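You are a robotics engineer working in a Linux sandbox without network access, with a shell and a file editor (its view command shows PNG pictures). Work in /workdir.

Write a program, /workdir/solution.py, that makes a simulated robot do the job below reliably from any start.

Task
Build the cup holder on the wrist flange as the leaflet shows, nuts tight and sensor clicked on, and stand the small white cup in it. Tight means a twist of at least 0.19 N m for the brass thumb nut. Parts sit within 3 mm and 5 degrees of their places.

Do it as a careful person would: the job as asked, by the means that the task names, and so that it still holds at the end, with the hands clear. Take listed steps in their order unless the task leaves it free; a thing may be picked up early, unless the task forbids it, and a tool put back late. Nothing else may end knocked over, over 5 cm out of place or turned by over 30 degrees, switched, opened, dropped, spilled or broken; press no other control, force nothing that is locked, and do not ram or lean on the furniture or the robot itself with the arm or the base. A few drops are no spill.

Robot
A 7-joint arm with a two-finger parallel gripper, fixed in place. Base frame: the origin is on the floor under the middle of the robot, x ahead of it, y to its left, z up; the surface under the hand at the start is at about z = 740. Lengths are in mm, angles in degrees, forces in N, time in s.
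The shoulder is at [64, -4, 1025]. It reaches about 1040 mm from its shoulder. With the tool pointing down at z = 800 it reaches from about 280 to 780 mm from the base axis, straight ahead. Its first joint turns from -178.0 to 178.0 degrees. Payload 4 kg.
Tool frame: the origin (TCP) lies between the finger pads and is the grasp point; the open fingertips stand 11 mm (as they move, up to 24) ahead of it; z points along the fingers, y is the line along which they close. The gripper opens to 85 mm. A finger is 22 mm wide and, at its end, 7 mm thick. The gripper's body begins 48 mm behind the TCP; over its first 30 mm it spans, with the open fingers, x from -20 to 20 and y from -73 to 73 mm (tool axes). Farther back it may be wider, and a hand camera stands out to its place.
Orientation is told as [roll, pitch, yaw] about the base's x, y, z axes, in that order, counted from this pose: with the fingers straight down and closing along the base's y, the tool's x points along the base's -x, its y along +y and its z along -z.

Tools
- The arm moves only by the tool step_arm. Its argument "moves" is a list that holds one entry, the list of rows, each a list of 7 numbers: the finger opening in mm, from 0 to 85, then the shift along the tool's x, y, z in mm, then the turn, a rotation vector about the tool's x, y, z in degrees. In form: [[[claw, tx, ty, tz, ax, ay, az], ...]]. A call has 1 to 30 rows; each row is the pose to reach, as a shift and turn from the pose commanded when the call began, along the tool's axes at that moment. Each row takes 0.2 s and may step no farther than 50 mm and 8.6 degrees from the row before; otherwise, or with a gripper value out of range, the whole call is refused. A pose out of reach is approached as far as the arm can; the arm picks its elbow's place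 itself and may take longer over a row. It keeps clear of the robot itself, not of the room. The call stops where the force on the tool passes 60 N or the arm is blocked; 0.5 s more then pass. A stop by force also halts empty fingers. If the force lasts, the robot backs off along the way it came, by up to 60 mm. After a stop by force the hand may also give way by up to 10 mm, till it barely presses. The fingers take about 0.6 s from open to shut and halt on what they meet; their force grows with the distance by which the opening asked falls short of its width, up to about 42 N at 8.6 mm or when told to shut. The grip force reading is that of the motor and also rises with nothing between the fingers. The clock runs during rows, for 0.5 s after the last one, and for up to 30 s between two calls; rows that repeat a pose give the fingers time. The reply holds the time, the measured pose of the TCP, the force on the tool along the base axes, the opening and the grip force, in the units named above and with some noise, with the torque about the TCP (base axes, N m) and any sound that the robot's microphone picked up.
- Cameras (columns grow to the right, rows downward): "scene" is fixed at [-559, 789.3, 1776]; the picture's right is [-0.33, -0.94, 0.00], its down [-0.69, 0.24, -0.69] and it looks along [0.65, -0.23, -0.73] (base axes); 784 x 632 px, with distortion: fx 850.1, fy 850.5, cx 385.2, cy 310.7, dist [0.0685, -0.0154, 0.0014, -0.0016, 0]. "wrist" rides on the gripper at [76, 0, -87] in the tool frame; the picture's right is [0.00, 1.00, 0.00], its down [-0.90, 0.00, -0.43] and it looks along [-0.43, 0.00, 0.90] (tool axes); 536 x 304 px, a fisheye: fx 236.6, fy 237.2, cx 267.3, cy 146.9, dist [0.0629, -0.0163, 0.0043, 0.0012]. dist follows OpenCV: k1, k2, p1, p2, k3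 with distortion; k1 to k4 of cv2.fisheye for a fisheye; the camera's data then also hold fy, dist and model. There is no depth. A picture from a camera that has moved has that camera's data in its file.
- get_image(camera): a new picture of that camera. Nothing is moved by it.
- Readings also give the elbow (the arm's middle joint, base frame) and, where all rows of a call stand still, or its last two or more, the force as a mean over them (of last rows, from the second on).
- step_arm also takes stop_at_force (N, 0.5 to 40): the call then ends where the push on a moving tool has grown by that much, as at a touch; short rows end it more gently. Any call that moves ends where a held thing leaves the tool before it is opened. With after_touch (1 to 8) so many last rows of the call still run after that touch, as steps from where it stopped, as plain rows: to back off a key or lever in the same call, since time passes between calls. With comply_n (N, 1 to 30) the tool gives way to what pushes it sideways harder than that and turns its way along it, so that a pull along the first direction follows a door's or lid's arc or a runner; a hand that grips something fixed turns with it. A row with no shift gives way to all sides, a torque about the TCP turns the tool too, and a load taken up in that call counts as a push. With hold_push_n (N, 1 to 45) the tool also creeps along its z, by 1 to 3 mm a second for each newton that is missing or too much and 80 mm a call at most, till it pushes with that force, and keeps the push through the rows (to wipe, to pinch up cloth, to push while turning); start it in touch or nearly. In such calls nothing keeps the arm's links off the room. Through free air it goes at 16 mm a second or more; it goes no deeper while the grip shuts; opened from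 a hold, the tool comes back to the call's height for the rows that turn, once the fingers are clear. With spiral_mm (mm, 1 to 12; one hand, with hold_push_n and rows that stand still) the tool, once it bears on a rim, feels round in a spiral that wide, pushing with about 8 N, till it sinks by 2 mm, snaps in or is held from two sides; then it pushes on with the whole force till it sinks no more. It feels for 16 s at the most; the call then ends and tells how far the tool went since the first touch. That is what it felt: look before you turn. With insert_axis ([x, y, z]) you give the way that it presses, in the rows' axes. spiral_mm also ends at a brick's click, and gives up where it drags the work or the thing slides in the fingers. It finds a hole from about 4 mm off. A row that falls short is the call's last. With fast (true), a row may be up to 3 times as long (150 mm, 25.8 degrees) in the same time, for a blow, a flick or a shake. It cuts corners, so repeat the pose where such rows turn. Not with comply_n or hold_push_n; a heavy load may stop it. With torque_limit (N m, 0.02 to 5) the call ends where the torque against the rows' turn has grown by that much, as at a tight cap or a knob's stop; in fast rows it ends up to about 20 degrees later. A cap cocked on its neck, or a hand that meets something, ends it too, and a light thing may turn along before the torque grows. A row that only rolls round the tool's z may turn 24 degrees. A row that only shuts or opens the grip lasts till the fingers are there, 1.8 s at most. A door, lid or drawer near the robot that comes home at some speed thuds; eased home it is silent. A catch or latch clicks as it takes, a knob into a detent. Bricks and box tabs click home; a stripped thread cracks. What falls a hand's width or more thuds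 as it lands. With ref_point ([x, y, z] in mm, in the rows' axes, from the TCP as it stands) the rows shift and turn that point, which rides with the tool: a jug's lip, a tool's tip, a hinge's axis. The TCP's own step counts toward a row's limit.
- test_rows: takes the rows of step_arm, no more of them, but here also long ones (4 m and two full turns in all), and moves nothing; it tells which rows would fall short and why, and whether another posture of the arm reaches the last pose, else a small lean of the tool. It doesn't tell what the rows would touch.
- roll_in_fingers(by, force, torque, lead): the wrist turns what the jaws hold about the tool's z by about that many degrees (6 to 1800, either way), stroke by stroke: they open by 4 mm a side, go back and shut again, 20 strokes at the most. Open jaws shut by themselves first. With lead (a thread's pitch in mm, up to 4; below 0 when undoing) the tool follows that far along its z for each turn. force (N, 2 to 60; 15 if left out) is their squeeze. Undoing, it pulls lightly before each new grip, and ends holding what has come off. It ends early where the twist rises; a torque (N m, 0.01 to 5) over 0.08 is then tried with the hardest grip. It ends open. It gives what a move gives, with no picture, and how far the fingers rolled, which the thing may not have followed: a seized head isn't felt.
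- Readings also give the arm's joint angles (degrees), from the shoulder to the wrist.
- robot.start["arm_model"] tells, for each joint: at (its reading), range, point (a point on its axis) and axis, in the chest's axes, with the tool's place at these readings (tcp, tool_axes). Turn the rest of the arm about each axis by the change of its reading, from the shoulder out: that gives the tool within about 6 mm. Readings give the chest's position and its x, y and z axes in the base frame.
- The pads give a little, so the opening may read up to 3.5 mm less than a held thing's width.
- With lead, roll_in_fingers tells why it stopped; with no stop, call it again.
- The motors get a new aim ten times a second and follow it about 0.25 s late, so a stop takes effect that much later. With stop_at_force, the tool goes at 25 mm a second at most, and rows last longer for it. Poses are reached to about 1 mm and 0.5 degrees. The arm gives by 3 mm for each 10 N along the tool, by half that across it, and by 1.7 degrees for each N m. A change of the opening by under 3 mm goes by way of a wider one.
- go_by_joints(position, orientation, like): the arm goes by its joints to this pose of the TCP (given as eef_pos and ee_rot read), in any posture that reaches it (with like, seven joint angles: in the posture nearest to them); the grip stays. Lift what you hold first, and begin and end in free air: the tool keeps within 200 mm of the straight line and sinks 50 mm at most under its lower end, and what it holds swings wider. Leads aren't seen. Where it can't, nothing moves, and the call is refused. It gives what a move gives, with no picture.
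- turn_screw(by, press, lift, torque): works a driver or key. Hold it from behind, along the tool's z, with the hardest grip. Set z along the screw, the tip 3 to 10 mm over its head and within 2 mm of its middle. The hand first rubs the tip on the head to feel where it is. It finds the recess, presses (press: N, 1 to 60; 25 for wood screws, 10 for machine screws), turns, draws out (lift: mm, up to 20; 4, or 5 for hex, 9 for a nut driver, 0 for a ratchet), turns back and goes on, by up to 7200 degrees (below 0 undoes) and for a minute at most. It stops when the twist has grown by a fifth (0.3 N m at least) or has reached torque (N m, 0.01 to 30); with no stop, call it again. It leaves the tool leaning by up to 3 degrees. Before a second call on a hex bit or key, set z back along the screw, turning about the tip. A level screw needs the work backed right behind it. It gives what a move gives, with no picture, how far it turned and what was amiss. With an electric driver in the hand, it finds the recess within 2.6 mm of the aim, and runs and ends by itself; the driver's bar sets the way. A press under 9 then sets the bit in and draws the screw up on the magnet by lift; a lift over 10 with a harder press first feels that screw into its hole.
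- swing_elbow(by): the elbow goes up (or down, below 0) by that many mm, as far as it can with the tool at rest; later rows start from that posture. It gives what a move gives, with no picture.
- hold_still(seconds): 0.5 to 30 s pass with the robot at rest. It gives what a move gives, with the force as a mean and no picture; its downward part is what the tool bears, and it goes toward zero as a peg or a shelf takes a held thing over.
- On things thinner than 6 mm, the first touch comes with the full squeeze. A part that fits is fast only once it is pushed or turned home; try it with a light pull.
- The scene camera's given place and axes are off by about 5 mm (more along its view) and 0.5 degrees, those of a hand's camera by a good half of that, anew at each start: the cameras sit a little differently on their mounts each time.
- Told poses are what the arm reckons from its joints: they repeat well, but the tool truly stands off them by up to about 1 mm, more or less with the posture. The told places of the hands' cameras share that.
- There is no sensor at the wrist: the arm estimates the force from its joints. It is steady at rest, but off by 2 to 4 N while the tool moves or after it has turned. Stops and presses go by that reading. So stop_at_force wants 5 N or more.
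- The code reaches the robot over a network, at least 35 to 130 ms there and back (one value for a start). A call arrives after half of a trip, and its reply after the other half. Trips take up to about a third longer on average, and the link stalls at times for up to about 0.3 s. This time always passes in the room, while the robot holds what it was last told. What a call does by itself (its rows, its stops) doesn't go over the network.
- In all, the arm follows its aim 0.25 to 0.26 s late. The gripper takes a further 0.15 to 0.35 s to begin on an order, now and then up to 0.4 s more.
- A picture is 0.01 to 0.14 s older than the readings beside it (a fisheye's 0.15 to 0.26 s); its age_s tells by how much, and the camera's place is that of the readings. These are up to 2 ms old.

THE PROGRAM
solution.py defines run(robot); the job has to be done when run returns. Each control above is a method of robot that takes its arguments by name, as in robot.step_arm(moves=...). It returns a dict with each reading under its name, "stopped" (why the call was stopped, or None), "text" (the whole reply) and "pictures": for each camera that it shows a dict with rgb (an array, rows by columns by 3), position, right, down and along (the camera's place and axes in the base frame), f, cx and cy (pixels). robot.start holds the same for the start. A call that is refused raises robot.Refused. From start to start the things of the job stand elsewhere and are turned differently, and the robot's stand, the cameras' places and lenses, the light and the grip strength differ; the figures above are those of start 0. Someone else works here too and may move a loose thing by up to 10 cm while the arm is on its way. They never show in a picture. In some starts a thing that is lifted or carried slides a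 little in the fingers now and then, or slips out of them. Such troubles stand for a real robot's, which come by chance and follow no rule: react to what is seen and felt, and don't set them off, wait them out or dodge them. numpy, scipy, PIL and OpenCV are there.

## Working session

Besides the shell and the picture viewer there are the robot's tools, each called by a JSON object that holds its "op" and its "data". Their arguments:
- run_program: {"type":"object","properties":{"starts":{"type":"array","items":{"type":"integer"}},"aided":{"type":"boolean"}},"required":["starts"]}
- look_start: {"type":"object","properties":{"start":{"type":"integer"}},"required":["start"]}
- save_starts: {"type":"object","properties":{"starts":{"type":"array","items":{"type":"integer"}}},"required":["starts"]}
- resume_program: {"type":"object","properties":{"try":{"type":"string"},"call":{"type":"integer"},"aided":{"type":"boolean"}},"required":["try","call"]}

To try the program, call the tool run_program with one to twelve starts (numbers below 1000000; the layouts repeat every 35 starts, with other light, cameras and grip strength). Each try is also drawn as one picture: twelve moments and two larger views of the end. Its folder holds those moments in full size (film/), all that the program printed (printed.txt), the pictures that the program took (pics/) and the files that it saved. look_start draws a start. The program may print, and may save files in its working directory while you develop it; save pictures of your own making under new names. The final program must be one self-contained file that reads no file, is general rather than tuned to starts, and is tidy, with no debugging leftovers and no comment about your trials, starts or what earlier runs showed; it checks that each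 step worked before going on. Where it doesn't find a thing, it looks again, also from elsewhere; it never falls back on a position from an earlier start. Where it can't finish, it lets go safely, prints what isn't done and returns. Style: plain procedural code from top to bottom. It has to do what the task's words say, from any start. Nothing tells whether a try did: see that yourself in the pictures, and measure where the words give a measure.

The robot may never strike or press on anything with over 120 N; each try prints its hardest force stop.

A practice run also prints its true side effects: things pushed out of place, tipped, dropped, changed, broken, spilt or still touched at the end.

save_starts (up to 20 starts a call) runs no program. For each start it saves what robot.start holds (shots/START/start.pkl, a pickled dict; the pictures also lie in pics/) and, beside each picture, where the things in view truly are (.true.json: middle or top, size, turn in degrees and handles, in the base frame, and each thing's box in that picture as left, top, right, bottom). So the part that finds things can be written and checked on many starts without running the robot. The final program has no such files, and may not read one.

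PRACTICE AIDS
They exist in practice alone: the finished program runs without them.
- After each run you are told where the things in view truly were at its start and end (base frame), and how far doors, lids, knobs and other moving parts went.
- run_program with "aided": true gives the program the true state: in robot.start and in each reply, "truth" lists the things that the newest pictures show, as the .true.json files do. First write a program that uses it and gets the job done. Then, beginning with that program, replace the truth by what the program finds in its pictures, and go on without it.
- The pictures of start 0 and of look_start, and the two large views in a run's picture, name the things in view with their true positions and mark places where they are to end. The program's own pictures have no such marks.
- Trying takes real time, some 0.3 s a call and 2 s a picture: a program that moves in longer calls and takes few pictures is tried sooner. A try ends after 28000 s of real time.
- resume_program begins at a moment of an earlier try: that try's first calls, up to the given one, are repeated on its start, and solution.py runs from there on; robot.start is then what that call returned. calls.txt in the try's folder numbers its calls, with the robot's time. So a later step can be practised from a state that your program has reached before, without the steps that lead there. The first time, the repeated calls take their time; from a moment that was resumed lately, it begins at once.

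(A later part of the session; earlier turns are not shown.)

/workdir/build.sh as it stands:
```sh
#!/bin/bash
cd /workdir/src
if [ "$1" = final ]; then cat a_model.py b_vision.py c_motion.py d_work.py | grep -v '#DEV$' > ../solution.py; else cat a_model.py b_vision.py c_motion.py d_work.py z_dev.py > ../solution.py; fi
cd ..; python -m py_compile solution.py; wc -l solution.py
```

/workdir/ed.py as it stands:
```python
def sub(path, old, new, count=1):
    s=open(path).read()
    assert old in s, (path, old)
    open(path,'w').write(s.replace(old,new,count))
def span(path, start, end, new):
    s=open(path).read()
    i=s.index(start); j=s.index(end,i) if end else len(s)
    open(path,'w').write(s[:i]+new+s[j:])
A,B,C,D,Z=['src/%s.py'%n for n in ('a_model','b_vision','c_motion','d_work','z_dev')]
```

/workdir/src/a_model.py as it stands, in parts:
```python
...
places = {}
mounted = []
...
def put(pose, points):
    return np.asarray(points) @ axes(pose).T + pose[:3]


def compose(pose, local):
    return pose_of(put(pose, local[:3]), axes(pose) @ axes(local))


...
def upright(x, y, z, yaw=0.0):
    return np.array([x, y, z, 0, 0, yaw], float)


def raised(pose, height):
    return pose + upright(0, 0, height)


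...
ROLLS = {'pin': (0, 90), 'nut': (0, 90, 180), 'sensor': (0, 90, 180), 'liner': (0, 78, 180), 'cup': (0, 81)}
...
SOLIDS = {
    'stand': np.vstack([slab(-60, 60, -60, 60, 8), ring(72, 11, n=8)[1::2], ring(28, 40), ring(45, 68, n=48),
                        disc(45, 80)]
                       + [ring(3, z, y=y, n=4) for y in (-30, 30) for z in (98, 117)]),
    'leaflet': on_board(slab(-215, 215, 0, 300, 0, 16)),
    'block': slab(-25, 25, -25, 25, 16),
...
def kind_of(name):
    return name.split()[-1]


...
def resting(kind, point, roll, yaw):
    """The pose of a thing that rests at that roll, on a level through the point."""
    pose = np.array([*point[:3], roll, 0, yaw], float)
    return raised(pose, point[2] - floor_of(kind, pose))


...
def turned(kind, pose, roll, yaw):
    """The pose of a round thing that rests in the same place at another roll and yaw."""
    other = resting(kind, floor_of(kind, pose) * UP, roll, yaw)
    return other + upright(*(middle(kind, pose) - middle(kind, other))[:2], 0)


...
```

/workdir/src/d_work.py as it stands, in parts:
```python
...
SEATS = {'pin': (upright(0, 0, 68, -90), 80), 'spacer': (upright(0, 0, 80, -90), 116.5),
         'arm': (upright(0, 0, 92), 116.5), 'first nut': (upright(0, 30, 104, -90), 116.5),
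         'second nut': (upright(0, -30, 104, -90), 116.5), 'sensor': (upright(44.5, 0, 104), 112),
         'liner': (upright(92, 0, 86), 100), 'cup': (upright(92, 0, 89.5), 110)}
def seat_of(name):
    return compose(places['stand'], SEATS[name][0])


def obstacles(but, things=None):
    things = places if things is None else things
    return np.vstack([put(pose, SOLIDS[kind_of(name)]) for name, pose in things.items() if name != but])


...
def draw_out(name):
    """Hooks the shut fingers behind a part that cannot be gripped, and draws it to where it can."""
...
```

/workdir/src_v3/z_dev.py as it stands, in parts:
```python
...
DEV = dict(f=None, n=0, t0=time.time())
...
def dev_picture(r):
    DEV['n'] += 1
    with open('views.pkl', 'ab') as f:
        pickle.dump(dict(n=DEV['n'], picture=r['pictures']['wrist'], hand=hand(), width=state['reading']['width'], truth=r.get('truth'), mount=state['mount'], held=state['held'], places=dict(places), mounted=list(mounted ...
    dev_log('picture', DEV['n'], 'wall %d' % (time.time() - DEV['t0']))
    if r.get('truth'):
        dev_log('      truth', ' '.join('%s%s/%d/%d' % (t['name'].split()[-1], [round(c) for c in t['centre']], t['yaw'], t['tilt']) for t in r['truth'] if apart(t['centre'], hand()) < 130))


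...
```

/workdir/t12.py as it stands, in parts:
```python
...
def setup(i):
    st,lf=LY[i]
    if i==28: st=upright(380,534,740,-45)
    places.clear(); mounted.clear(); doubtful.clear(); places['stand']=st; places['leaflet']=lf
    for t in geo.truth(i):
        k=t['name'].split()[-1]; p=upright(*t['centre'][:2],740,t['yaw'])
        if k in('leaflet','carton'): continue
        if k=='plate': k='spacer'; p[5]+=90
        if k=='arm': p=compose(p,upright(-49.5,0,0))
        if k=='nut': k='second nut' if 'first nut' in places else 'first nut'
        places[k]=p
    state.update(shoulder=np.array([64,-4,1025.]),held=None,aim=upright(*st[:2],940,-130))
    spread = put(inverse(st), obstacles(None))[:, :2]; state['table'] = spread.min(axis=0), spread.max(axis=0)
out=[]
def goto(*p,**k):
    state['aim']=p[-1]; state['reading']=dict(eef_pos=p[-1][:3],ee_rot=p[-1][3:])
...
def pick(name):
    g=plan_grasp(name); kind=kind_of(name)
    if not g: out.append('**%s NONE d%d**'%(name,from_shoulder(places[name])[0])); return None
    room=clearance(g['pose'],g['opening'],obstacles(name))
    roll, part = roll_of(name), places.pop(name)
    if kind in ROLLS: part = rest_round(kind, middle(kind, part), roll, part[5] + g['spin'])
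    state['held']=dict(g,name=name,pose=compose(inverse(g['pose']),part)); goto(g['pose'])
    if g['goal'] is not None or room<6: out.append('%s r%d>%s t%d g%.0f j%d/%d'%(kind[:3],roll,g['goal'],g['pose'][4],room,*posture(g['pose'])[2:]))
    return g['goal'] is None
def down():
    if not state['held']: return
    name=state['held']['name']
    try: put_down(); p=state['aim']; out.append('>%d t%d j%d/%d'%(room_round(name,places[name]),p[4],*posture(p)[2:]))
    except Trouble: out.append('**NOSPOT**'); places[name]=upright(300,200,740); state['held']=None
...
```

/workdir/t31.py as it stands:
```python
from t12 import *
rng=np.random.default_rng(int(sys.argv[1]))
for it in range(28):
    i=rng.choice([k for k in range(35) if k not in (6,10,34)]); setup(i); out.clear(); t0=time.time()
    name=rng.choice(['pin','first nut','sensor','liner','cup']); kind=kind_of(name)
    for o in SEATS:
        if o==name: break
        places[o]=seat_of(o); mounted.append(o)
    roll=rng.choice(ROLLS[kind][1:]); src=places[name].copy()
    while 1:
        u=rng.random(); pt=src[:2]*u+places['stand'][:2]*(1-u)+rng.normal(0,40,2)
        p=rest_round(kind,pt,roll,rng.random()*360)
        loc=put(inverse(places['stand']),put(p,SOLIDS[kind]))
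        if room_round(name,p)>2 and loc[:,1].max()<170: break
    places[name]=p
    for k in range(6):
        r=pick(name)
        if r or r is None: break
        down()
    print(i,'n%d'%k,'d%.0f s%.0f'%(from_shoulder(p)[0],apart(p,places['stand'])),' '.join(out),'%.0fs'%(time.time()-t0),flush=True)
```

```bash
cd /workdir && sed -i "s/rest_round(kind, middle(kind, part), roll, part\[5\] + g\['spin'\])/turned(kind, part, roll, part[5] + g['spin'])/" t12.py && sed -i "s/p=rest_round(kind,pt,roll,rng.random()\*360)/p=turned(kind,upright(*pt,740),roll,rng.random()*360)/" t31.py && cat > t45.py <<'E'
from t12 import *
rng=np.random.default_rng(int(sys.argv[1]))
S.follow=lambda *a,**k:None
for it in range(30):
    i=rng.choice([k for k in range(35) if k not in (6,10,34)]); setup(i); out.clear(); t0=time.time()
    name=rng.choice(['pin','pin','first nut','second nut','sensor']); kind=kind_of(name)
    for o in SEATS:
        if o==name: break
        places[o]=seat_of(o); mounted.append(o)
    roll=rng.choice(ROLLS[kind]); fl=rng.choice([8,80 if name=='pin' else 104])
    oth=obstacles(name); oth=oth[(oth[:,2]>740+fl+3.5)&(oth[:,2]<740+fl+42)]
    while 1:
        loc=rng.uniform(-56,56,2)
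        if fl==80 and np.hypot(*loc)>42 or fl==104 and (abs(loc)>[26,40]).any(): continue
        p=turned(kind,compose(places['stand'],upright(*loc,fl)),roll,rng.random()*360)
        if cKDTree(oth[:,:2]).query(put(p,SOLIDS[kind])[:,:2])[0].min()>3 and np.hypot(*loc)>(34 if fl==8 else 0): break
    places[name]=p
    for k in range(7):
        r=pick(name)
        if r is None:
            S.feel=lambda p,**k:goto(p)
            try: draw_out(name); out.append('drawn'); places[name]=resting(kind,(*places[name][:2],740),roll,places[name][5]); continue
            except Trouble: out.append('STUCK'); break
            finally: S.feel=lambda p,**k:goto(raised(p,3.3))
        if r: break
        down()
    print(i,kind,'roll',roll,'fl',fl,loc.round(),'r%.0f'%np.hypot(*loc),' '.join(out),'%.0fs'%(time.time()-t0),flush=True)
E
(timeout 560 python t45.py 1 > /tmp/a.txt 2>&1 & timeout 560 python t45.py 2 > /tmp/b.txt 2>&1; wait); cat /tmp/a.txt /tmp/b.txt | sort -k6,6n -k2,2 | cut -c1-220
```

```text
11 nut roll 0 fl 8 [15. 52.] r54 nut r0>0 t-10 g3 j72/-16 >62 t-10 j89/0 9s
14 nut roll 180 fl 8 [-2. 54.] r54 **first nut NONE d630** STUCK 4s
15 nut roll 0 fl 8 [ 47. -52.] r70 nut r0>0 t20 g5 j13/-34 >67 t20 j64/-114 8s
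15 nut roll 180 fl 8 [-37. -42.] r57 nut r180>90 t59 g3 j63/-148 >68 t-29 j99/33 nut r90>0 t-29 g51 j27/-46 >67 t60 j90/-137 4s
17 nut roll 0 fl 8 [47. 47.] r66 nut r0>0 t-19 g3 j84/-16 >68 t-19 j102/0 9s
2 nut roll 90 fl 8 [-41.   1.] r41 **first nut NONE d579** STUCK 1s
22 nut roll 0 fl 8 [51. 51.] r72 **first nut NONE d595** STUCK 8s
23 nut roll 180 fl 8 [  0. -54.] r54 **second nut NONE d515** STUCK 4s
28 nut roll 180 fl 8 [-50. -25.] r56 nut r180>90 t59 g2 j78/-136 >64 t-30 j69/56 nut r90>0 t-29 g14 j53/-44 >80 t60 j87/144 5s
29 nut roll 90 fl 8 [-27.  38.] r47 **first nut NONE d571** STUCK 1s
33 nut roll 180 fl 8 [52.  4.] r52 **first nut NONE d571** STUCK 4s
1 pin roll 0 fl 8 [-52.  23.] r56 pin r0>0 t-5 g7 j60/34 >63 t-5 j57/-39 3s
14 pin roll 0 fl 8 [ 31. -20.] r37 **pin NONE d550** STUCK 3s
2 pin roll 0 fl 8 [-47. -26.] r54 pin r0>0 t5 g6 j47/-84 >64 t5 j59/0 3s
22 pin roll 90 fl 8 [-50. -32.] r60 pin r90>0 t-29 g1 j83/41 >75 t60 j96/-126 1s
25 pin roll 0 fl 8 [-51.  14.] r53 pin r0>0 t-5 g5 j54/51 >59 t-5 j69/0 3s
28 pin roll 0 fl 8 [ 35. -46.] r58 pin r0>0 t5 g2 j42/3 >64 t5 j50/0 5s
29 pin roll 0 fl 8 [44. 51.] r67  0s
30 pin roll 90 fl 8 [-36.  33.] r49 **pin NONE d594** STUCK 0s
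32 pin roll 90 fl 8 [ 26. -49.] r56 **pin NONE d556** STUCK 0s
33 pin roll 0 fl 8 [-51. -36.] r63 pin r0>None t0 g4 j51/-82 0s
4 pin roll 0 fl 8 [ 9. 53.] r54 **pin NONE d676** STUCK 2s
8 pin roll 0 fl 8 [ 27. -36.] r45 **pin NONE d422** STUCK 2s
9 pin roll 90 fl 8 [11. 55.] r56 **pin NONE d587** STUCK 0s
0 sensor roll 180 fl 8 [  1. -40.] r40 **sensor NONE d576** STUCK 5s
15 sensor roll 0 fl 8 [ 50. -44.] r66 sen r0>0 t20 g2 j13/12 >71 t20 j63/-114 9s
16 sensor roll 90 fl 8 [-53.  -6.] r53 sen r90>90 t40 g3 j80/-140 >52 t40 j76/-129 sen r90>0 t-29 g47 j92/0 >88 t60 j93/-132 3s
19 sensor roll 90 fl 8 [-47.  40.] r61 sen r90>90 t40 g2 j90/-128 >106 t40 j77/128 sen r90>0 t-29 g52 j93/0 >121 t60 j92/-135 2s
2 sensor roll 90 fl 8 [ 49. -33.] r60 **sensor NONE d532** STUCK 1s
21 sensor roll 180 fl 8 [ 45. -54.] r71 sen r180>90 t-30 g4 j17/68 >63 t59 j90/-136 sen r90>0 t-29 g7 j57/-48 >65 t59 j90/-137 4s
23 sensor roll 0 fl 8 [-15. -49.] r52 **sensor NONE d523** STUCK 9s
28 sensor roll 0 fl 8 [-25. -55.] r61 sen r0>0 t9 g9 j36/-44 >72 t9 j60/-103 6s
28 sensor roll 90 fl 8 [-49. -37.] r61 **sensor NONE d593** STUCK 1s
12 pin roll 90 fl 80 [-27.  -7.] r28 pin r90>0 t-29 g3 j87/-44 >62 t60 j87/-145 1s
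16 pin roll 0 fl 80 [-17.  29.] r33  0s
16 pin roll 90 fl 80 [32. 24.] r40 pin r90>90 t-20 g8 j70/-51 >64 t-20 j71/27 pin r90>0 t-30 g18 j61/-20 >61 t59 j84/-151 2s
17 pin roll 90 fl 80 [ 12. -40.] r42 pin r90>90 t0 g4 j47/52 >64 t0 j52/-42 pin r90>0 t-29 g37 j64/22 >60 t60 j85/-149 2s
25 pin roll 90 fl 80 [13. 16.] r21 pin r90>90 t0 g4 j53/10 >59 t0 j62/-46 pin r90>0 t-29 g41 j84/28 >65 t60 j93/-132 2s
27 pin roll 90 fl 80 [-35. -12.] r37 pin r90>0 t-29 g3 j84/-54 >61 t60 j97/-125 1s
31 pin roll 0 fl 80 [-17.  19.] r26  0s
32 pin roll 90 fl 80 [-11. -23.] r25 pin r90>90 t0 g4 j63/63 >61 t0 j62/90 pin r90>0 t-29 g32 j95/0 >58 t60 j92/134 2s
5 pin roll 90 fl 80 [-8. 18.] r20 pin r90>90 t4 g4 j60/-86 >59 t5 j56/-97 pin r90>0 t-29 g22 j81/0 >64 t60 j88/142 2s
8 pin roll 90 fl 80 [ 13. -38.] r40 pin r90>90 t0 g4 j42/71 >72 t0 j61/46 pin r90>0 t-29 g46 j83/-27 >85 t60 j92/-134 2s
0 nut roll 180 fl 104 [-21.  25.] r33 nut r180>90 t59 g3 j97/-119 >76 t-30 j68/-56 nut r90>0 t-29 g35 j53/43 >70 t60 j87/-143 2s
12 nut roll 90 fl 104 [-21.  -5.] r22 nut r90>0 t-29 g2 j50/72 >65 t60 j95/-127 1s
13 nut roll 90 fl 104 [ 22. -38.] r43 nut r90>0 t-29 g11 j30/-82 >61 t60 j86/-146 1s
16 nut roll 90 fl 104 [ 22. -18.] r28 nut r90>90 t-20 g2 j77/-33 >82 t-19 j77/0 nut r90>0 t-29 g37 j44/30 >80 t60 j83/151 2s
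17 nut roll 180 fl 104 [-21.  -9.] r23 nut r180>90 t59 g3 j89/-140 >70 t-30 j105/-35 nut r90>0 t-29 g35 j28/55 >68 t60 j91/-135 3s
2 nut roll 0 fl 104 [-25. -38.] r45 nut r0>None t0 g6 j57/-44 0s
2 nut roll 180 fl 104 [20.  8.] r21 nut r180>90 t59 g3 j75/138 >61 t-30 j64/-50 nut r90>0 t-29 g30 j46/34 >69 t60 j82/154 3s
23 nut roll 180 fl 104 [21. 32.] r38 nut r180>90 t59 g4 j98/-127 >66 t-30 j66/53 nut r90>0 t-29 g9 j49/-38 >75 t60 j84/-151 3s
26 nut roll 180 fl 104 [20.  8.] r21 nut r180>90 t59 g3 j81/142 >62 t-30 j63/-49 nut r90>0 t-29 g6 j46/33 >69 t60 j84/150 3s
29 nut roll 180 fl 104 [18. 39.] r43 nut r180>90 t59 g3 j74/-139 >68 t-29 j104/-35 nut r90>0 t-29 g51 j27/54 >69 t60 j91/-136 3s
5 nut roll 180 fl 104 [21.  0.] r21 nut r180>90 t59 g3 j67/142 >68 t-30 j65/-51 nut r90>0 t-29 g33 j48/36 >67 t60 j86/-147 3s
8 nut roll 90 fl 104 [20. 39.] r44 nut r90>90 t0 g6 j53/-54 >63 t0 j67/-90 nut r90>0 t-29 g51 j62/53 >79 t60 j94/-128 2s
9 nut roll 90 fl 104 [-22.  -5.] r23 nut r90>90 t0 g4 j55/78 >64 t0 j66/-45 nut r90>0 t-29 g49 j28/57 >62 t60 j91/-134 2s
9 nut roll 90 fl 104 [-24. -32.] r40 nut r90>0 t-29 g9 j71/48 >62 t60 j93/-131 1s
23 sensor roll 90 fl 104 [-24.  -1.] r24 sen r90>90 t40 g3 j85/-126 >60 t39 j72/135 sen r90>0 t-29 g16 j80/0 >66 t60 j94/-130 2s
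29 sensor roll 180 fl 104 [-15.  -6.] r16 sen r180>90 t-29 g2 j89/40 >106 t60 j95/-126 sen r90>0 t-29 g9 j65/-56 >95 t60 j97/-124 3s
9 sensor roll 0 fl 104 [-22.  13.] r26  0s
```

```bash
cd /workdir && python - <<'E'
from ed import *
sub(Z,"    DEV['n'] += 1\n","    DEV['n'] += 1\n    assert DEV['n'] < 230, 'too many pictures'\n")
E
cat > summ.py <<'E'
import sys,re,glob
for d in sorted(glob.glob('runs/%s*'%sys.argv[1])):
    line=''; held=[]; txt=open(d+'/out.txt').read().split('\n')
    pics=[l for l in txt if l.startswith('# picture')]
    print('==',d,pics[-1][2:] if pics else '', 'tests',sum(l.startswith('# test') for l in txt))
    def flush():
        global line,held
        if line:
            h=[]
            for x in held:
                if not h or max(abs(a-b) for a,b in zip(x,h[-1]))>2.2: h.append(x)
            print(line,'|',' -> '.join('(%.0f,%.0f,%.0f t%d)'%tuple(x) for x in h[:6]) if len(h)>1 else '')
        line='';held=[]
    num=lambda s:[float(x) for x in re.findall(r'-?\d+\.?\d*(?:e-?\d+)?',s.replace('float64','').replace('float32',''))]
    for l in txt:
        if l.startswith('# held'): flush(); line=l.split("'name': '")[1].split("'")[0].split()[-1][:4].ljust(4)+' w'+l.split("'width': ")[1].split(',')[0]+' g'+l.split("'goal': ")[1].split(',')[0]
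        elif l.startswith('# in hand'): v=num(l); line+=' ih %.1f %.1f %.2f'%(v[0],v[2],v[6])
        elif l.startswith('# short'): line+=' short %.1f'%num(l)[0]
        elif l.startswith('# liner miss'): line+=' miss %.1f %.1f'%tuple(num(l)[:2])
        elif l.startswith('# on seat'): v=num(l); line+=' seat %.1f %.1f y%.1f %.2f %.2f'%(v[0],v[1],v[5],v[6],v[7])
        elif l.startswith('# rolled'): line+=' r' if 'None' in l else ' ROLL'+l[l.index('['):].strip()*('[' in l)+('' if 'torque asked' in l else l[8:70])
        elif l.startswith('# put down') and not line.endswith('PUT'): line+=' PUT'
        elif l.startswith('# examined'): line+=' EX(%s %s)'%(l.split()[2][:3],'none' if 'None' in l else 'r%d z%d %.2f'%(num(l)[3],num(l)[2],num(l)[6]))
        elif l.startswith('# draw out'): line+=' DRAW'
        elif l.startswith('# spot') and num(l)[-1]>8 and num(l)[-2]>.45: line+=' MOVED(%s %.0f)'%(l.split()[2][:3],num(l)[-1])
        elif l.startswith('# TROUBLE') or l.startswith('# BARRED'): line+=' !!'+l[2:]
        if '>press ' in l: line+=' SPIRAL'
        if 'HELD' in l: held.append(num(l.split('HELD')[1]))
    flush()
E
./build.sh
```

```text
1374 solution.py
```

{"op": "run_program", "data": {"starts": [3,28,7,9,17,15,27,100,101,102], "aided": true}}

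```text
start 3: the program ran to its end; ended at 885 s after 373 calls; force stops 0; side effects: none; picture: runs/021_start3/film.png
truly, at the start (base frame, mm): brass centring pin middle [-9.0, 636.0, 760.0], turned 20.0 degrees; black spacer plate middle [-142.0, 711.0, 746.0], turned 119.0 degrees; beige ring arm middle [83.0, 743.0, 750.0], turned 103.0 degrees; blue ring liner middle [155.0, 402.0, 752.0], turned 130.0 degrees; small white vanilla cup middle [353.0, 607.0, 781.0], turned 66.0 degrees; brass thumb nut middle [358.0, 406.0, 747.0], turned -9.0 degrees; brass thumb nut middle [476.0, 213.0, 747.0], turned 70.0 degrees; orange cup sensor middle [137.0, 525.0, 751.0], turned -98.0 degrees; steel pin block middle [14.0, 537.0, 748.0], turned -45.0 degrees
truly, at the end (base frame, mm): brass centring pin middle [241.0, 537.0, 828.0], turned -35.0 degrees; black spacer plate middle [241.0, 538.0, 826.0], turned 135.0 degrees; beige ring arm middle [276.0, 502.0, 842.0], turned -45.0 degrees; blue ring liner middle [306.0, 472.0, 838.0], turned -170.0 degrees; small white vanilla cup middle [306.0, 473.0, 870.0], turned 126.0 degrees; brass thumb nut middle [262.0, 559.0, 851.0], turned -94.0 degrees; brass thumb nut middle [219.0, 516.0, 851.0], turned 50.0 degrees; orange cup sensor middle [272.0, 506.0, 856.0], turned -9.0 degrees; leaflet middle [542.0, 674.0, 873.0], turned -44.0 degrees; steel pin block middle [14.0, 537.0, 748.0], turned -45.0 degrees
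Trying again: the pin has shifted in the fingers
Trying again: the pin has shifted in the fingers
Trying again: the spacer slipped out of the fingers
Trying again: the arm slipped out of the fingers
The cup holder is built and the cup stands in it.

start 28: the program ran to its end; ended at 837 s after 342 calls; force stops 0; side effects: none; picture: runs/021_start28/film.png
truly, at the start (base frame, mm): brass centring pin middle [143.0, 667.0, 760.0], turned 106.0 degrees; black spacer plate middle [45.0, 640.0, 746.0], turned 113.0 degrees; beige ring arm middle [234.0, 775.0, 750.0], turned -176.0 degrees; blue ring liner middle [224.0, 491.0, 752.0], turned 21.0 degrees; small white vanilla cup middle [422.0, 448.0, 781.0], turned -128.0 degrees; brass thumb nut middle [344.0, 470.0, 747.0], turned -71.0 degrees; brass thumb nut middle [548.0, 419.0, 747.0], turned -91.0 degrees; orange cup sensor middle [426.0, 596.0, 751.0], turned 118.0 degrees; steel pin block middle [156.0, 537.0, 748.0], turned -45.0 degrees
truly, at the end (base frame, mm): brass centring pin middle [382.0, 538.0, 828.0], turned 76.0 degrees; black spacer plate middle [382.0, 538.0, 826.0], turned 135.0 degrees; beige ring arm middle [418.0, 502.0, 842.0], turned -45.0 degrees; blue ring liner middle [447.0, 473.0, 838.0], turned 81.0 degrees; small white vanilla cup middle [447.0, 473.0, 870.0], turned -67.0 degrees; brass thumb nut middle [361.0, 516.0, 851.0], turned -95.0 degrees; brass thumb nut middle [403.0, 559.0, 851.0], turned -123.0 degrees; orange cup sensor middle [414.0, 506.0, 856.0], turned -166.0 degrees; leaflet middle [584.0, 752.0, 873.0], turned -42.0 degrees; steel pin block middle [156.0, 537.0, 748.0], turned -45.0 degrees
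Trying again: the liner has shifted in the fingers
The cup holder is built and the cup stands in it.

start 7: the program ran to its end; ended at 3320 s after 973 calls; force stops 0; side effects: none; picture: runs/021_start7/film.png
truly, at the start (base frame, mm): brass centring pin middle [92.0, 596.0, 760.0], turned -10.0 degrees; black spacer plate middle [230.0, 513.0, 746.0], turned -164.0 degrees; beige ring arm middle [237.0, 701.0, 750.0], turned -43.0 degrees; blue ring liner middle [448.0, 172.0, 752.0], turned -16.0 degrees; small white vanilla cup middle [467.0, 363.0, 781.0], turned -40.0 degrees; brass thumb nut middle [438.0, 541.0, 747.0], turned 165.0 degrees; brass thumb nut middle [371.0, 512.0, 747.0], turned 54.0 degrees; orange cup sensor middle [496.0, 302.0, 751.0], turned 72.0 degrees
truly, at the end (base frame, mm): brass centring pin middle [417.0, 431.0, 828.0], turned 147.0 degrees; black spacer plate middle [417.0, 431.0, 826.0], turned 136.0 degrees; beige ring arm middle [452.0, 396.0, 842.0], turned -45.0 degrees; blue ring liner middle [484.0, 365.0, 850.0], turned 97.0 degrees; small white vanilla cup middle [378.0, 269.0, 781.0], turned 32.0 degrees; brass thumb nut middle [438.0, 453.0, 851.0], turned 105.0 degrees; brass thumb nut middle [396.0, 410.0, 851.0], turned -50.0 degrees; orange cup sensor middle [448.0, 399.0, 856.0], turned -93.0 degrees; leaflet middle [607.0, 642.0, 873.0], turned -44.0 degrees; fitting carton middle [983.0, 332.0, 767.0], turned -40.0 degrees
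Trying again: the pin slipped out of the fingers
Trying again: the first nut does not come tight
Trying again: the first nut does not come tight
Trying again: the liner slipped out of the fingers
Trying again: the liner does not go onto its seat
Trying again: the liner does not go onto its seat
Trying again: the liner slipped out of the fingers
Trying again: the liner is not in sight
Trying again: the liner is not in sight
Stopped: the liner could not be mounted
Not done: liner, cup

start 9: the program ran to its end; ended at 1113 s after 879 calls; force stops 0; side effects: holder nut on the floor; picture: runs/021_start9/film.png
truly, at the start (base frame, mm): brass centring pin middle [104.0, 651.0, 760.0], turned 156.0 degrees; black spacer plate middle [87.0, 535.0, 746.0], turned -130.0 degrees; beige ring arm middle [250.0, 587.0, 750.0], turned 143.0 degrees; blue ring liner middle [372.0, 165.0, 752.0], turned 32.0 degrees; small white vanilla cup middle [492.0, 361.0, 781.0], turned 91.0 degrees; brass thumb nut middle [263.0, 329.0, 747.0], turned 86.0 degrees; brass thumb nut middle [429.0, 495.0, 747.0], turned 52.0 degrees; orange cup sensor middle [147.0, 350.0, 751.0], turned -61.0 degrees; leaflet middle [507.0, 644.0, 873.0], turned -47.0 degrees
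truly, at the end (base frame, mm): brass centring pin middle [346.0, 432.0, 828.0], turned 113.0 degrees; black spacer plate middle [346.0, 432.0, 826.0], turned 135.0 degrees; beige ring arm middle [381.0, 396.0, 842.0], turned -46.0 degrees; blue ring liner middle [372.0, 165.0, 752.0], turned 32.0 degrees; small white vanilla cup middle [492.0, 361.0, 781.0], turned 91.0 degrees; brass thumb nut middle [263.0, 329.0, 747.0], turned 86.0 degrees; orange cup sensor middle [147.0, 350.0, 751.0], turned -61.0 degrees; leaflet middle [507.0, 644.0, 873.0], turned -47.0 degrees; steel pin block middle [120.0, 431.0, 748.0], turned -45.0 degrees
Trying again: the first nut slipped out of the fingers
Trying again: the first nut slipped out of the fingers
Trying again: the first nut slipped out of the fingers
Trying again: the first nut slipped out of the fingers
Trying again: the first nut is not in sight
Trying again: the hand cannot get at the first nut
Stopped: the first nut could not be mounted
Not done: first nut, second nut, sensor, liner, cup

start 17: the program ran to its end; ended at 725 s after 266 calls; force stops 0; side effects: none; picture: runs/021_start17/film.png
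truly, at the start (base frame, mm): brass centring pin middle [141.0, 614.0, 760.0], turned -35.0 degrees; black spacer plate middle [54.0, 549.0, 746.0], turned 173.0 degrees; beige ring arm middle [315.0, 628.0, 750.0], turned -49.0 degrees; blue ring liner middle [300.0, 272.0, 752.0], turned 34.0 degrees; small white vanilla cup middle [490.0, 321.0, 781.0], turned -109.0 degrees; brass thumb nut middle [284.0, 518.0, 747.0], turned 122.0 degrees; brass thumb nut middle [610.0, 218.0, 747.0], turned -44.0 degrees; orange cup sensor middle [429.0, 393.0, 751.0], turned 74.0 degrees; steel pin block middle [120.0, 431.0, 748.0], turned -45.0 degrees; leaflet middle [641.0, 474.0, 873.0], turned -44.0 degrees
truly, at the end (base frame, mm): brass centring pin middle [346.0, 432.0, 828.0], turned -64.0 degrees; black spacer plate middle [347.0, 432.0, 826.0], turned 135.0 degrees; beige ring arm middle [382.0, 397.0, 842.0], turned -45.0 degrees; blue ring liner middle [412.0, 367.0, 838.0], turned 124.0 degrees; small white vanilla cup middle [411.0, 366.0, 870.0], turned 14.0 degrees; brass thumb nut middle [368.0, 453.0, 851.0], turned 42.0 degrees; brass thumb nut middle [325.0, 410.0, 851.0], turned -68.0 degrees; orange cup sensor middle [378.0, 401.0, 856.0], turned -116.0 degrees; leaflet middle [641.0, 474.0, 873.0], turned -44.0 degrees; steel pin block middle [120.0, 431.0, 748.0], turned -45.0 degrees
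The cup holder is built and the cup stands in it.

start 15: the program ran to its end; ended at 906 s after 403 calls; force stops 0; side effects: none; picture: runs/021_start15/film.png
truly, at the start (base frame, mm): brass centring pin middle [63.0, 569.0, 760.0], turned 54.0 degrees; black spacer plate middle [319.0, 741.0, 746.0], turned -94.0 degrees; beige ring arm middle [120.0, 768.0, 750.0], turned -10.0 degrees; blue ring liner middle [494.0, 300.0, 752.0], turned 142.0 degrees; small white vanilla cup middle [609.0, 327.0, 781.0], turned -23.0 degrees; brass thumb nut middle [435.0, 609.0, 747.0], turned -95.0 degrees; brass thumb nut middle [260.0, 565.0, 747.0], turned -150.0 degrees; orange cup sensor middle [115.0, 605.0, 751.0], turned 132.0 degrees
truly, at the end (base frame, mm): brass centring pin middle [382.0, 538.0, 828.0], turned 10.0 degrees; black spacer plate middle [382.0, 538.0, 826.0], turned 135.0 degrees; beige ring arm middle [417.0, 503.0, 842.0], turned -44.0 degrees; blue ring liner middle [448.0, 474.0, 838.0], turned -128.0 degrees; small white vanilla cup middle [447.0, 472.0, 870.0], turned 86.0 degrees; brass thumb nut middle [403.0, 559.0, 851.0], turned -130.0 degrees; brass thumb nut middle [361.0, 516.0, 851.0], turned 152.0 degrees; orange cup sensor middle [413.0, 507.0, 856.0], turned -168.0 degrees; leaflet middle [606.0, 721.0, 873.0], turned -42.0 degrees; steel pin block middle [156.0, 537.0, 748.0], turned -45.0 degrees
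Trying again: the first nut slipped out of the fingers
Trying again: the arm slipped out of the fingers
The cup holder is built and the cup stands in it.

start 27: the program ran to its end; ended at 1882 s after 911 calls; force stops 0; side effects: none; picture: runs/021_start27/film.png
truly, at the start (base frame, mm): brass centring pin middle [433.0, 471.0, 760.0], turned 117.0 degrees; black spacer plate middle [202.0, 480.0, 746.0], turned 87.0 degrees; beige ring arm middle [109.0, 868.0, 750.0], turned 65.0 degrees; blue ring liner middle [345.0, 368.0, 752.0], turned 56.0 degrees; small white vanilla cup middle [388.0, 263.0, 781.0], turned -26.0 degrees; brass thumb nut middle [324.0, 666.0, 747.0], turned -92.0 degrees; brass thumb nut middle [130.0, 666.0, 747.0], turned 162.0 degrees; orange cup sensor middle [317.0, 442.0, 751.0], turned 136.0 degrees; steel pin block middle [85.0, 537.0, 748.0], turned -45.0 degrees
truly, at the end (base frame, mm): brass centring pin middle [311.0, 537.0, 828.0], turned 124.0 degrees; black spacer plate middle [312.0, 537.0, 826.0], turned 135.0 degrees; beige ring arm middle [346.0, 502.0, 842.0], turned -45.0 degrees; blue ring liner middle [471.0, 375.0, 752.0], turned 168.0 degrees; small white vanilla cup middle [388.0, 263.0, 781.0], turned -26.0 degrees; brass thumb nut middle [332.0, 559.0, 851.0], turned -141.0 degrees; brass thumb nut middle [290.0, 516.0, 851.0], turned 84.0 degrees; orange cup sensor middle [343.0, 506.0, 856.0], turned -8.0 degrees; leaflet middle [579.0, 662.0, 873.0], turned -40.0 degrees; fitting carton middle [877.0, 438.0, 767.0], turned -40.0 degrees; steel pin block middle [85.0, 537.0, 748.0], turned -45.0 degrees
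Trying again: the pin slipped out of the fingers
Trying again: the pin slipped out of the fingers
Trying again: the arm slipped out of the fingers
Trying again: the liner has shifted in the fingers
Trying again: the liner slipped out of the fingers
Trying again: the arm did not get through (stopped in row 1: the held thing left the tool; the commanded pose is now the measured one)
Trying again: the liner is not in sight
Trying again: the liner is not in sight
Trying again: the liner has shifted in the fingers
Stopped: the liner could not be mounted
Not done: liner, cup

start 100: the program ran to its end; ended at 801 s after 320 calls; force stops 0; side effects: none; picture: runs/021_start100/film.png
truly, at the start (base frame, mm): brass centring pin middle [229.0, 798.0, 760.0], turned 72.0 degrees; black spacer plate middle [146.0, 518.0, 746.0], turned 8.0 degrees; beige ring arm middle [334.0, 574.0, 750.0], turned 144.0 degrees; blue ring liner middle [640.0, 200.0, 752.0], turned -134.0 degrees; small white vanilla cup middle [754.0, 217.0, 781.0], turned -120.0 degrees; brass thumb nut middle [415.0, 226.0, 747.0], turned 68.0 degrees; brass thumb nut middle [512.0, 175.0, 747.0], turned -127.0 degrees; orange cup sensor middle [519.0, 370.0, 751.0], turned -10.0 degrees
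truly, at the end (base frame, mm): brass centring pin middle [417.0, 431.0, 828.0], turned -13.0 degrees; black spacer plate middle [417.0, 431.0, 826.0], turned -45.0 degrees; beige ring arm middle [452.0, 397.0, 842.0], turned -45.0 degrees; blue ring liner middle [482.0, 367.0, 838.0], turned -11.0 degrees; small white vanilla cup middle [482.0, 367.0, 870.0], turned 0.0 degrees; brass thumb nut middle [438.0, 453.0, 851.0], turned 65.0 degrees; brass thumb nut middle [396.0, 410.0, 851.0], turned -142.0 degrees; orange cup sensor middle [448.0, 401.0, 856.0], turned 127.0 degrees; leaflet middle [636.0, 636.0, 873.0], turned -45.0 degrees; steel pin block middle [191.0, 431.0, 748.0], turned -45.0 degrees
The cup holder is built and the cup stands in it.

start 101: the program ran to its end; ended at 2562 s after 475 calls; force stops 0; side effects: none; picture: runs/021_start101/film.png
truly, at the start (base frame, mm): brass centring pin middle [507.0, 282.0, 760.0], turned -42.0 degrees; black spacer plate middle [710.0, 299.0, 746.0], turned -87.0 degrees; beige ring arm middle [541.0, 459.0, 750.0], turned -72.0 degrees; blue ring liner middle [819.0, 116.0, 752.0], turned -166.0 degrees; small white vanilla cup middle [837.0, -42.0, 781.0], turned -93.0 degrees; brass thumb nut middle [701.0, 73.0, 747.0], turned 167.0 degrees; brass thumb nut middle [581.0, 115.0, 747.0], turned 85.0 degrees; orange cup sensor middle [611.0, 319.0, 751.0], turned -75.0 degrees; steel pin block middle [438.0, 184.0, 748.0], turned -45.0 degrees
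truly, at the end (base frame, mm): brass centring pin middle [665.0, 184.0, 828.0], turned -28.0 degrees; black spacer plate middle [665.0, 184.0, 826.0], turned -45.0 degrees; beige ring arm middle [700.0, 149.0, 842.0], turned -45.0 degrees; blue ring liner middle [731.0, 119.0, 838.0], turned -80.0 degrees; small white vanilla cup middle [730.0, 119.0, 870.0], turned 83.0 degrees; brass thumb nut middle [643.0, 163.0, 851.0], turned -156.0 degrees; brass thumb nut middle [686.0, 205.0, 851.0], turned 76.0 degrees; orange cup sensor middle [696.0, 153.0, 856.0], turned 30.0 degrees; leaflet middle [952.0, 318.0, 873.0], turned -45.0 degrees; steel pin block middle [438.0, 184.0, 748.0], turned -45.0 degrees
Trying again: the first nut does not come tight
Trying again: the second nut does not come tight
The cup holder is built and the cup stands in it.

start 102: the program ran to its end; ended at 910 s after 430 calls; force stops 0; side effects: none; picture: runs/021_start102/film.png
truly, at the start (base frame, mm): brass centring pin middle [49.0, 669.0, 760.0], turned -115.0 degrees; black spacer plate middle [294.0, 604.0, 746.0], turned -78.0 degrees; beige ring arm middle [184.0, 755.0, 750.0], turned 143.0 degrees; blue ring liner middle [546.0, 205.0, 752.0], turned -16.0 degrees; small white vanilla cup middle [616.0, 434.0, 781.0], turned 147.0 degrees; brass thumb nut middle [242.0, 421.0, 747.0], turned -82.0 degrees; brass thumb nut middle [333.0, 389.0, 747.0], turned 92.0 degrees; orange cup sensor middle [396.0, 443.0, 751.0], turned 147.0 degrees; steel pin block middle [156.0, 537.0, 748.0], turned -45.0 degrees
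truly, at the end (base frame, mm): brass centring pin middle [382.0, 538.0, 828.0], turned -168.0 degrees; black spacer plate middle [382.0, 538.0, 826.0], turned -45.0 degrees; beige ring arm middle [416.0, 503.0, 842.0], turned -45.0 degrees; blue ring liner middle [447.0, 473.0, 838.0], turned 89.0 degrees; small white vanilla cup middle [446.0, 473.0, 870.0], turned -127.0 degrees; brass thumb nut middle [403.0, 559.0, 851.0], turned 12.0 degrees; brass thumb nut middle [361.0, 516.0, 851.0], turned 46.0 degrees; orange cup sensor middle [413.0, 507.0, 856.0], turned -33.0 degrees; leaflet middle [519.0, 721.0, 873.0], turned -37.0 degrees; steel pin block middle [156.0, 537.0, 748.0], turned -45.0 degrees
Trying again: the pin has shifted in the fingers
Trying again: the arm slipped out of the fingers
Trying again: the first nut slipped out of the fingers
Trying again: the first nut slipped out of the fingers
The cup holder is built and the cup stands in it.
```

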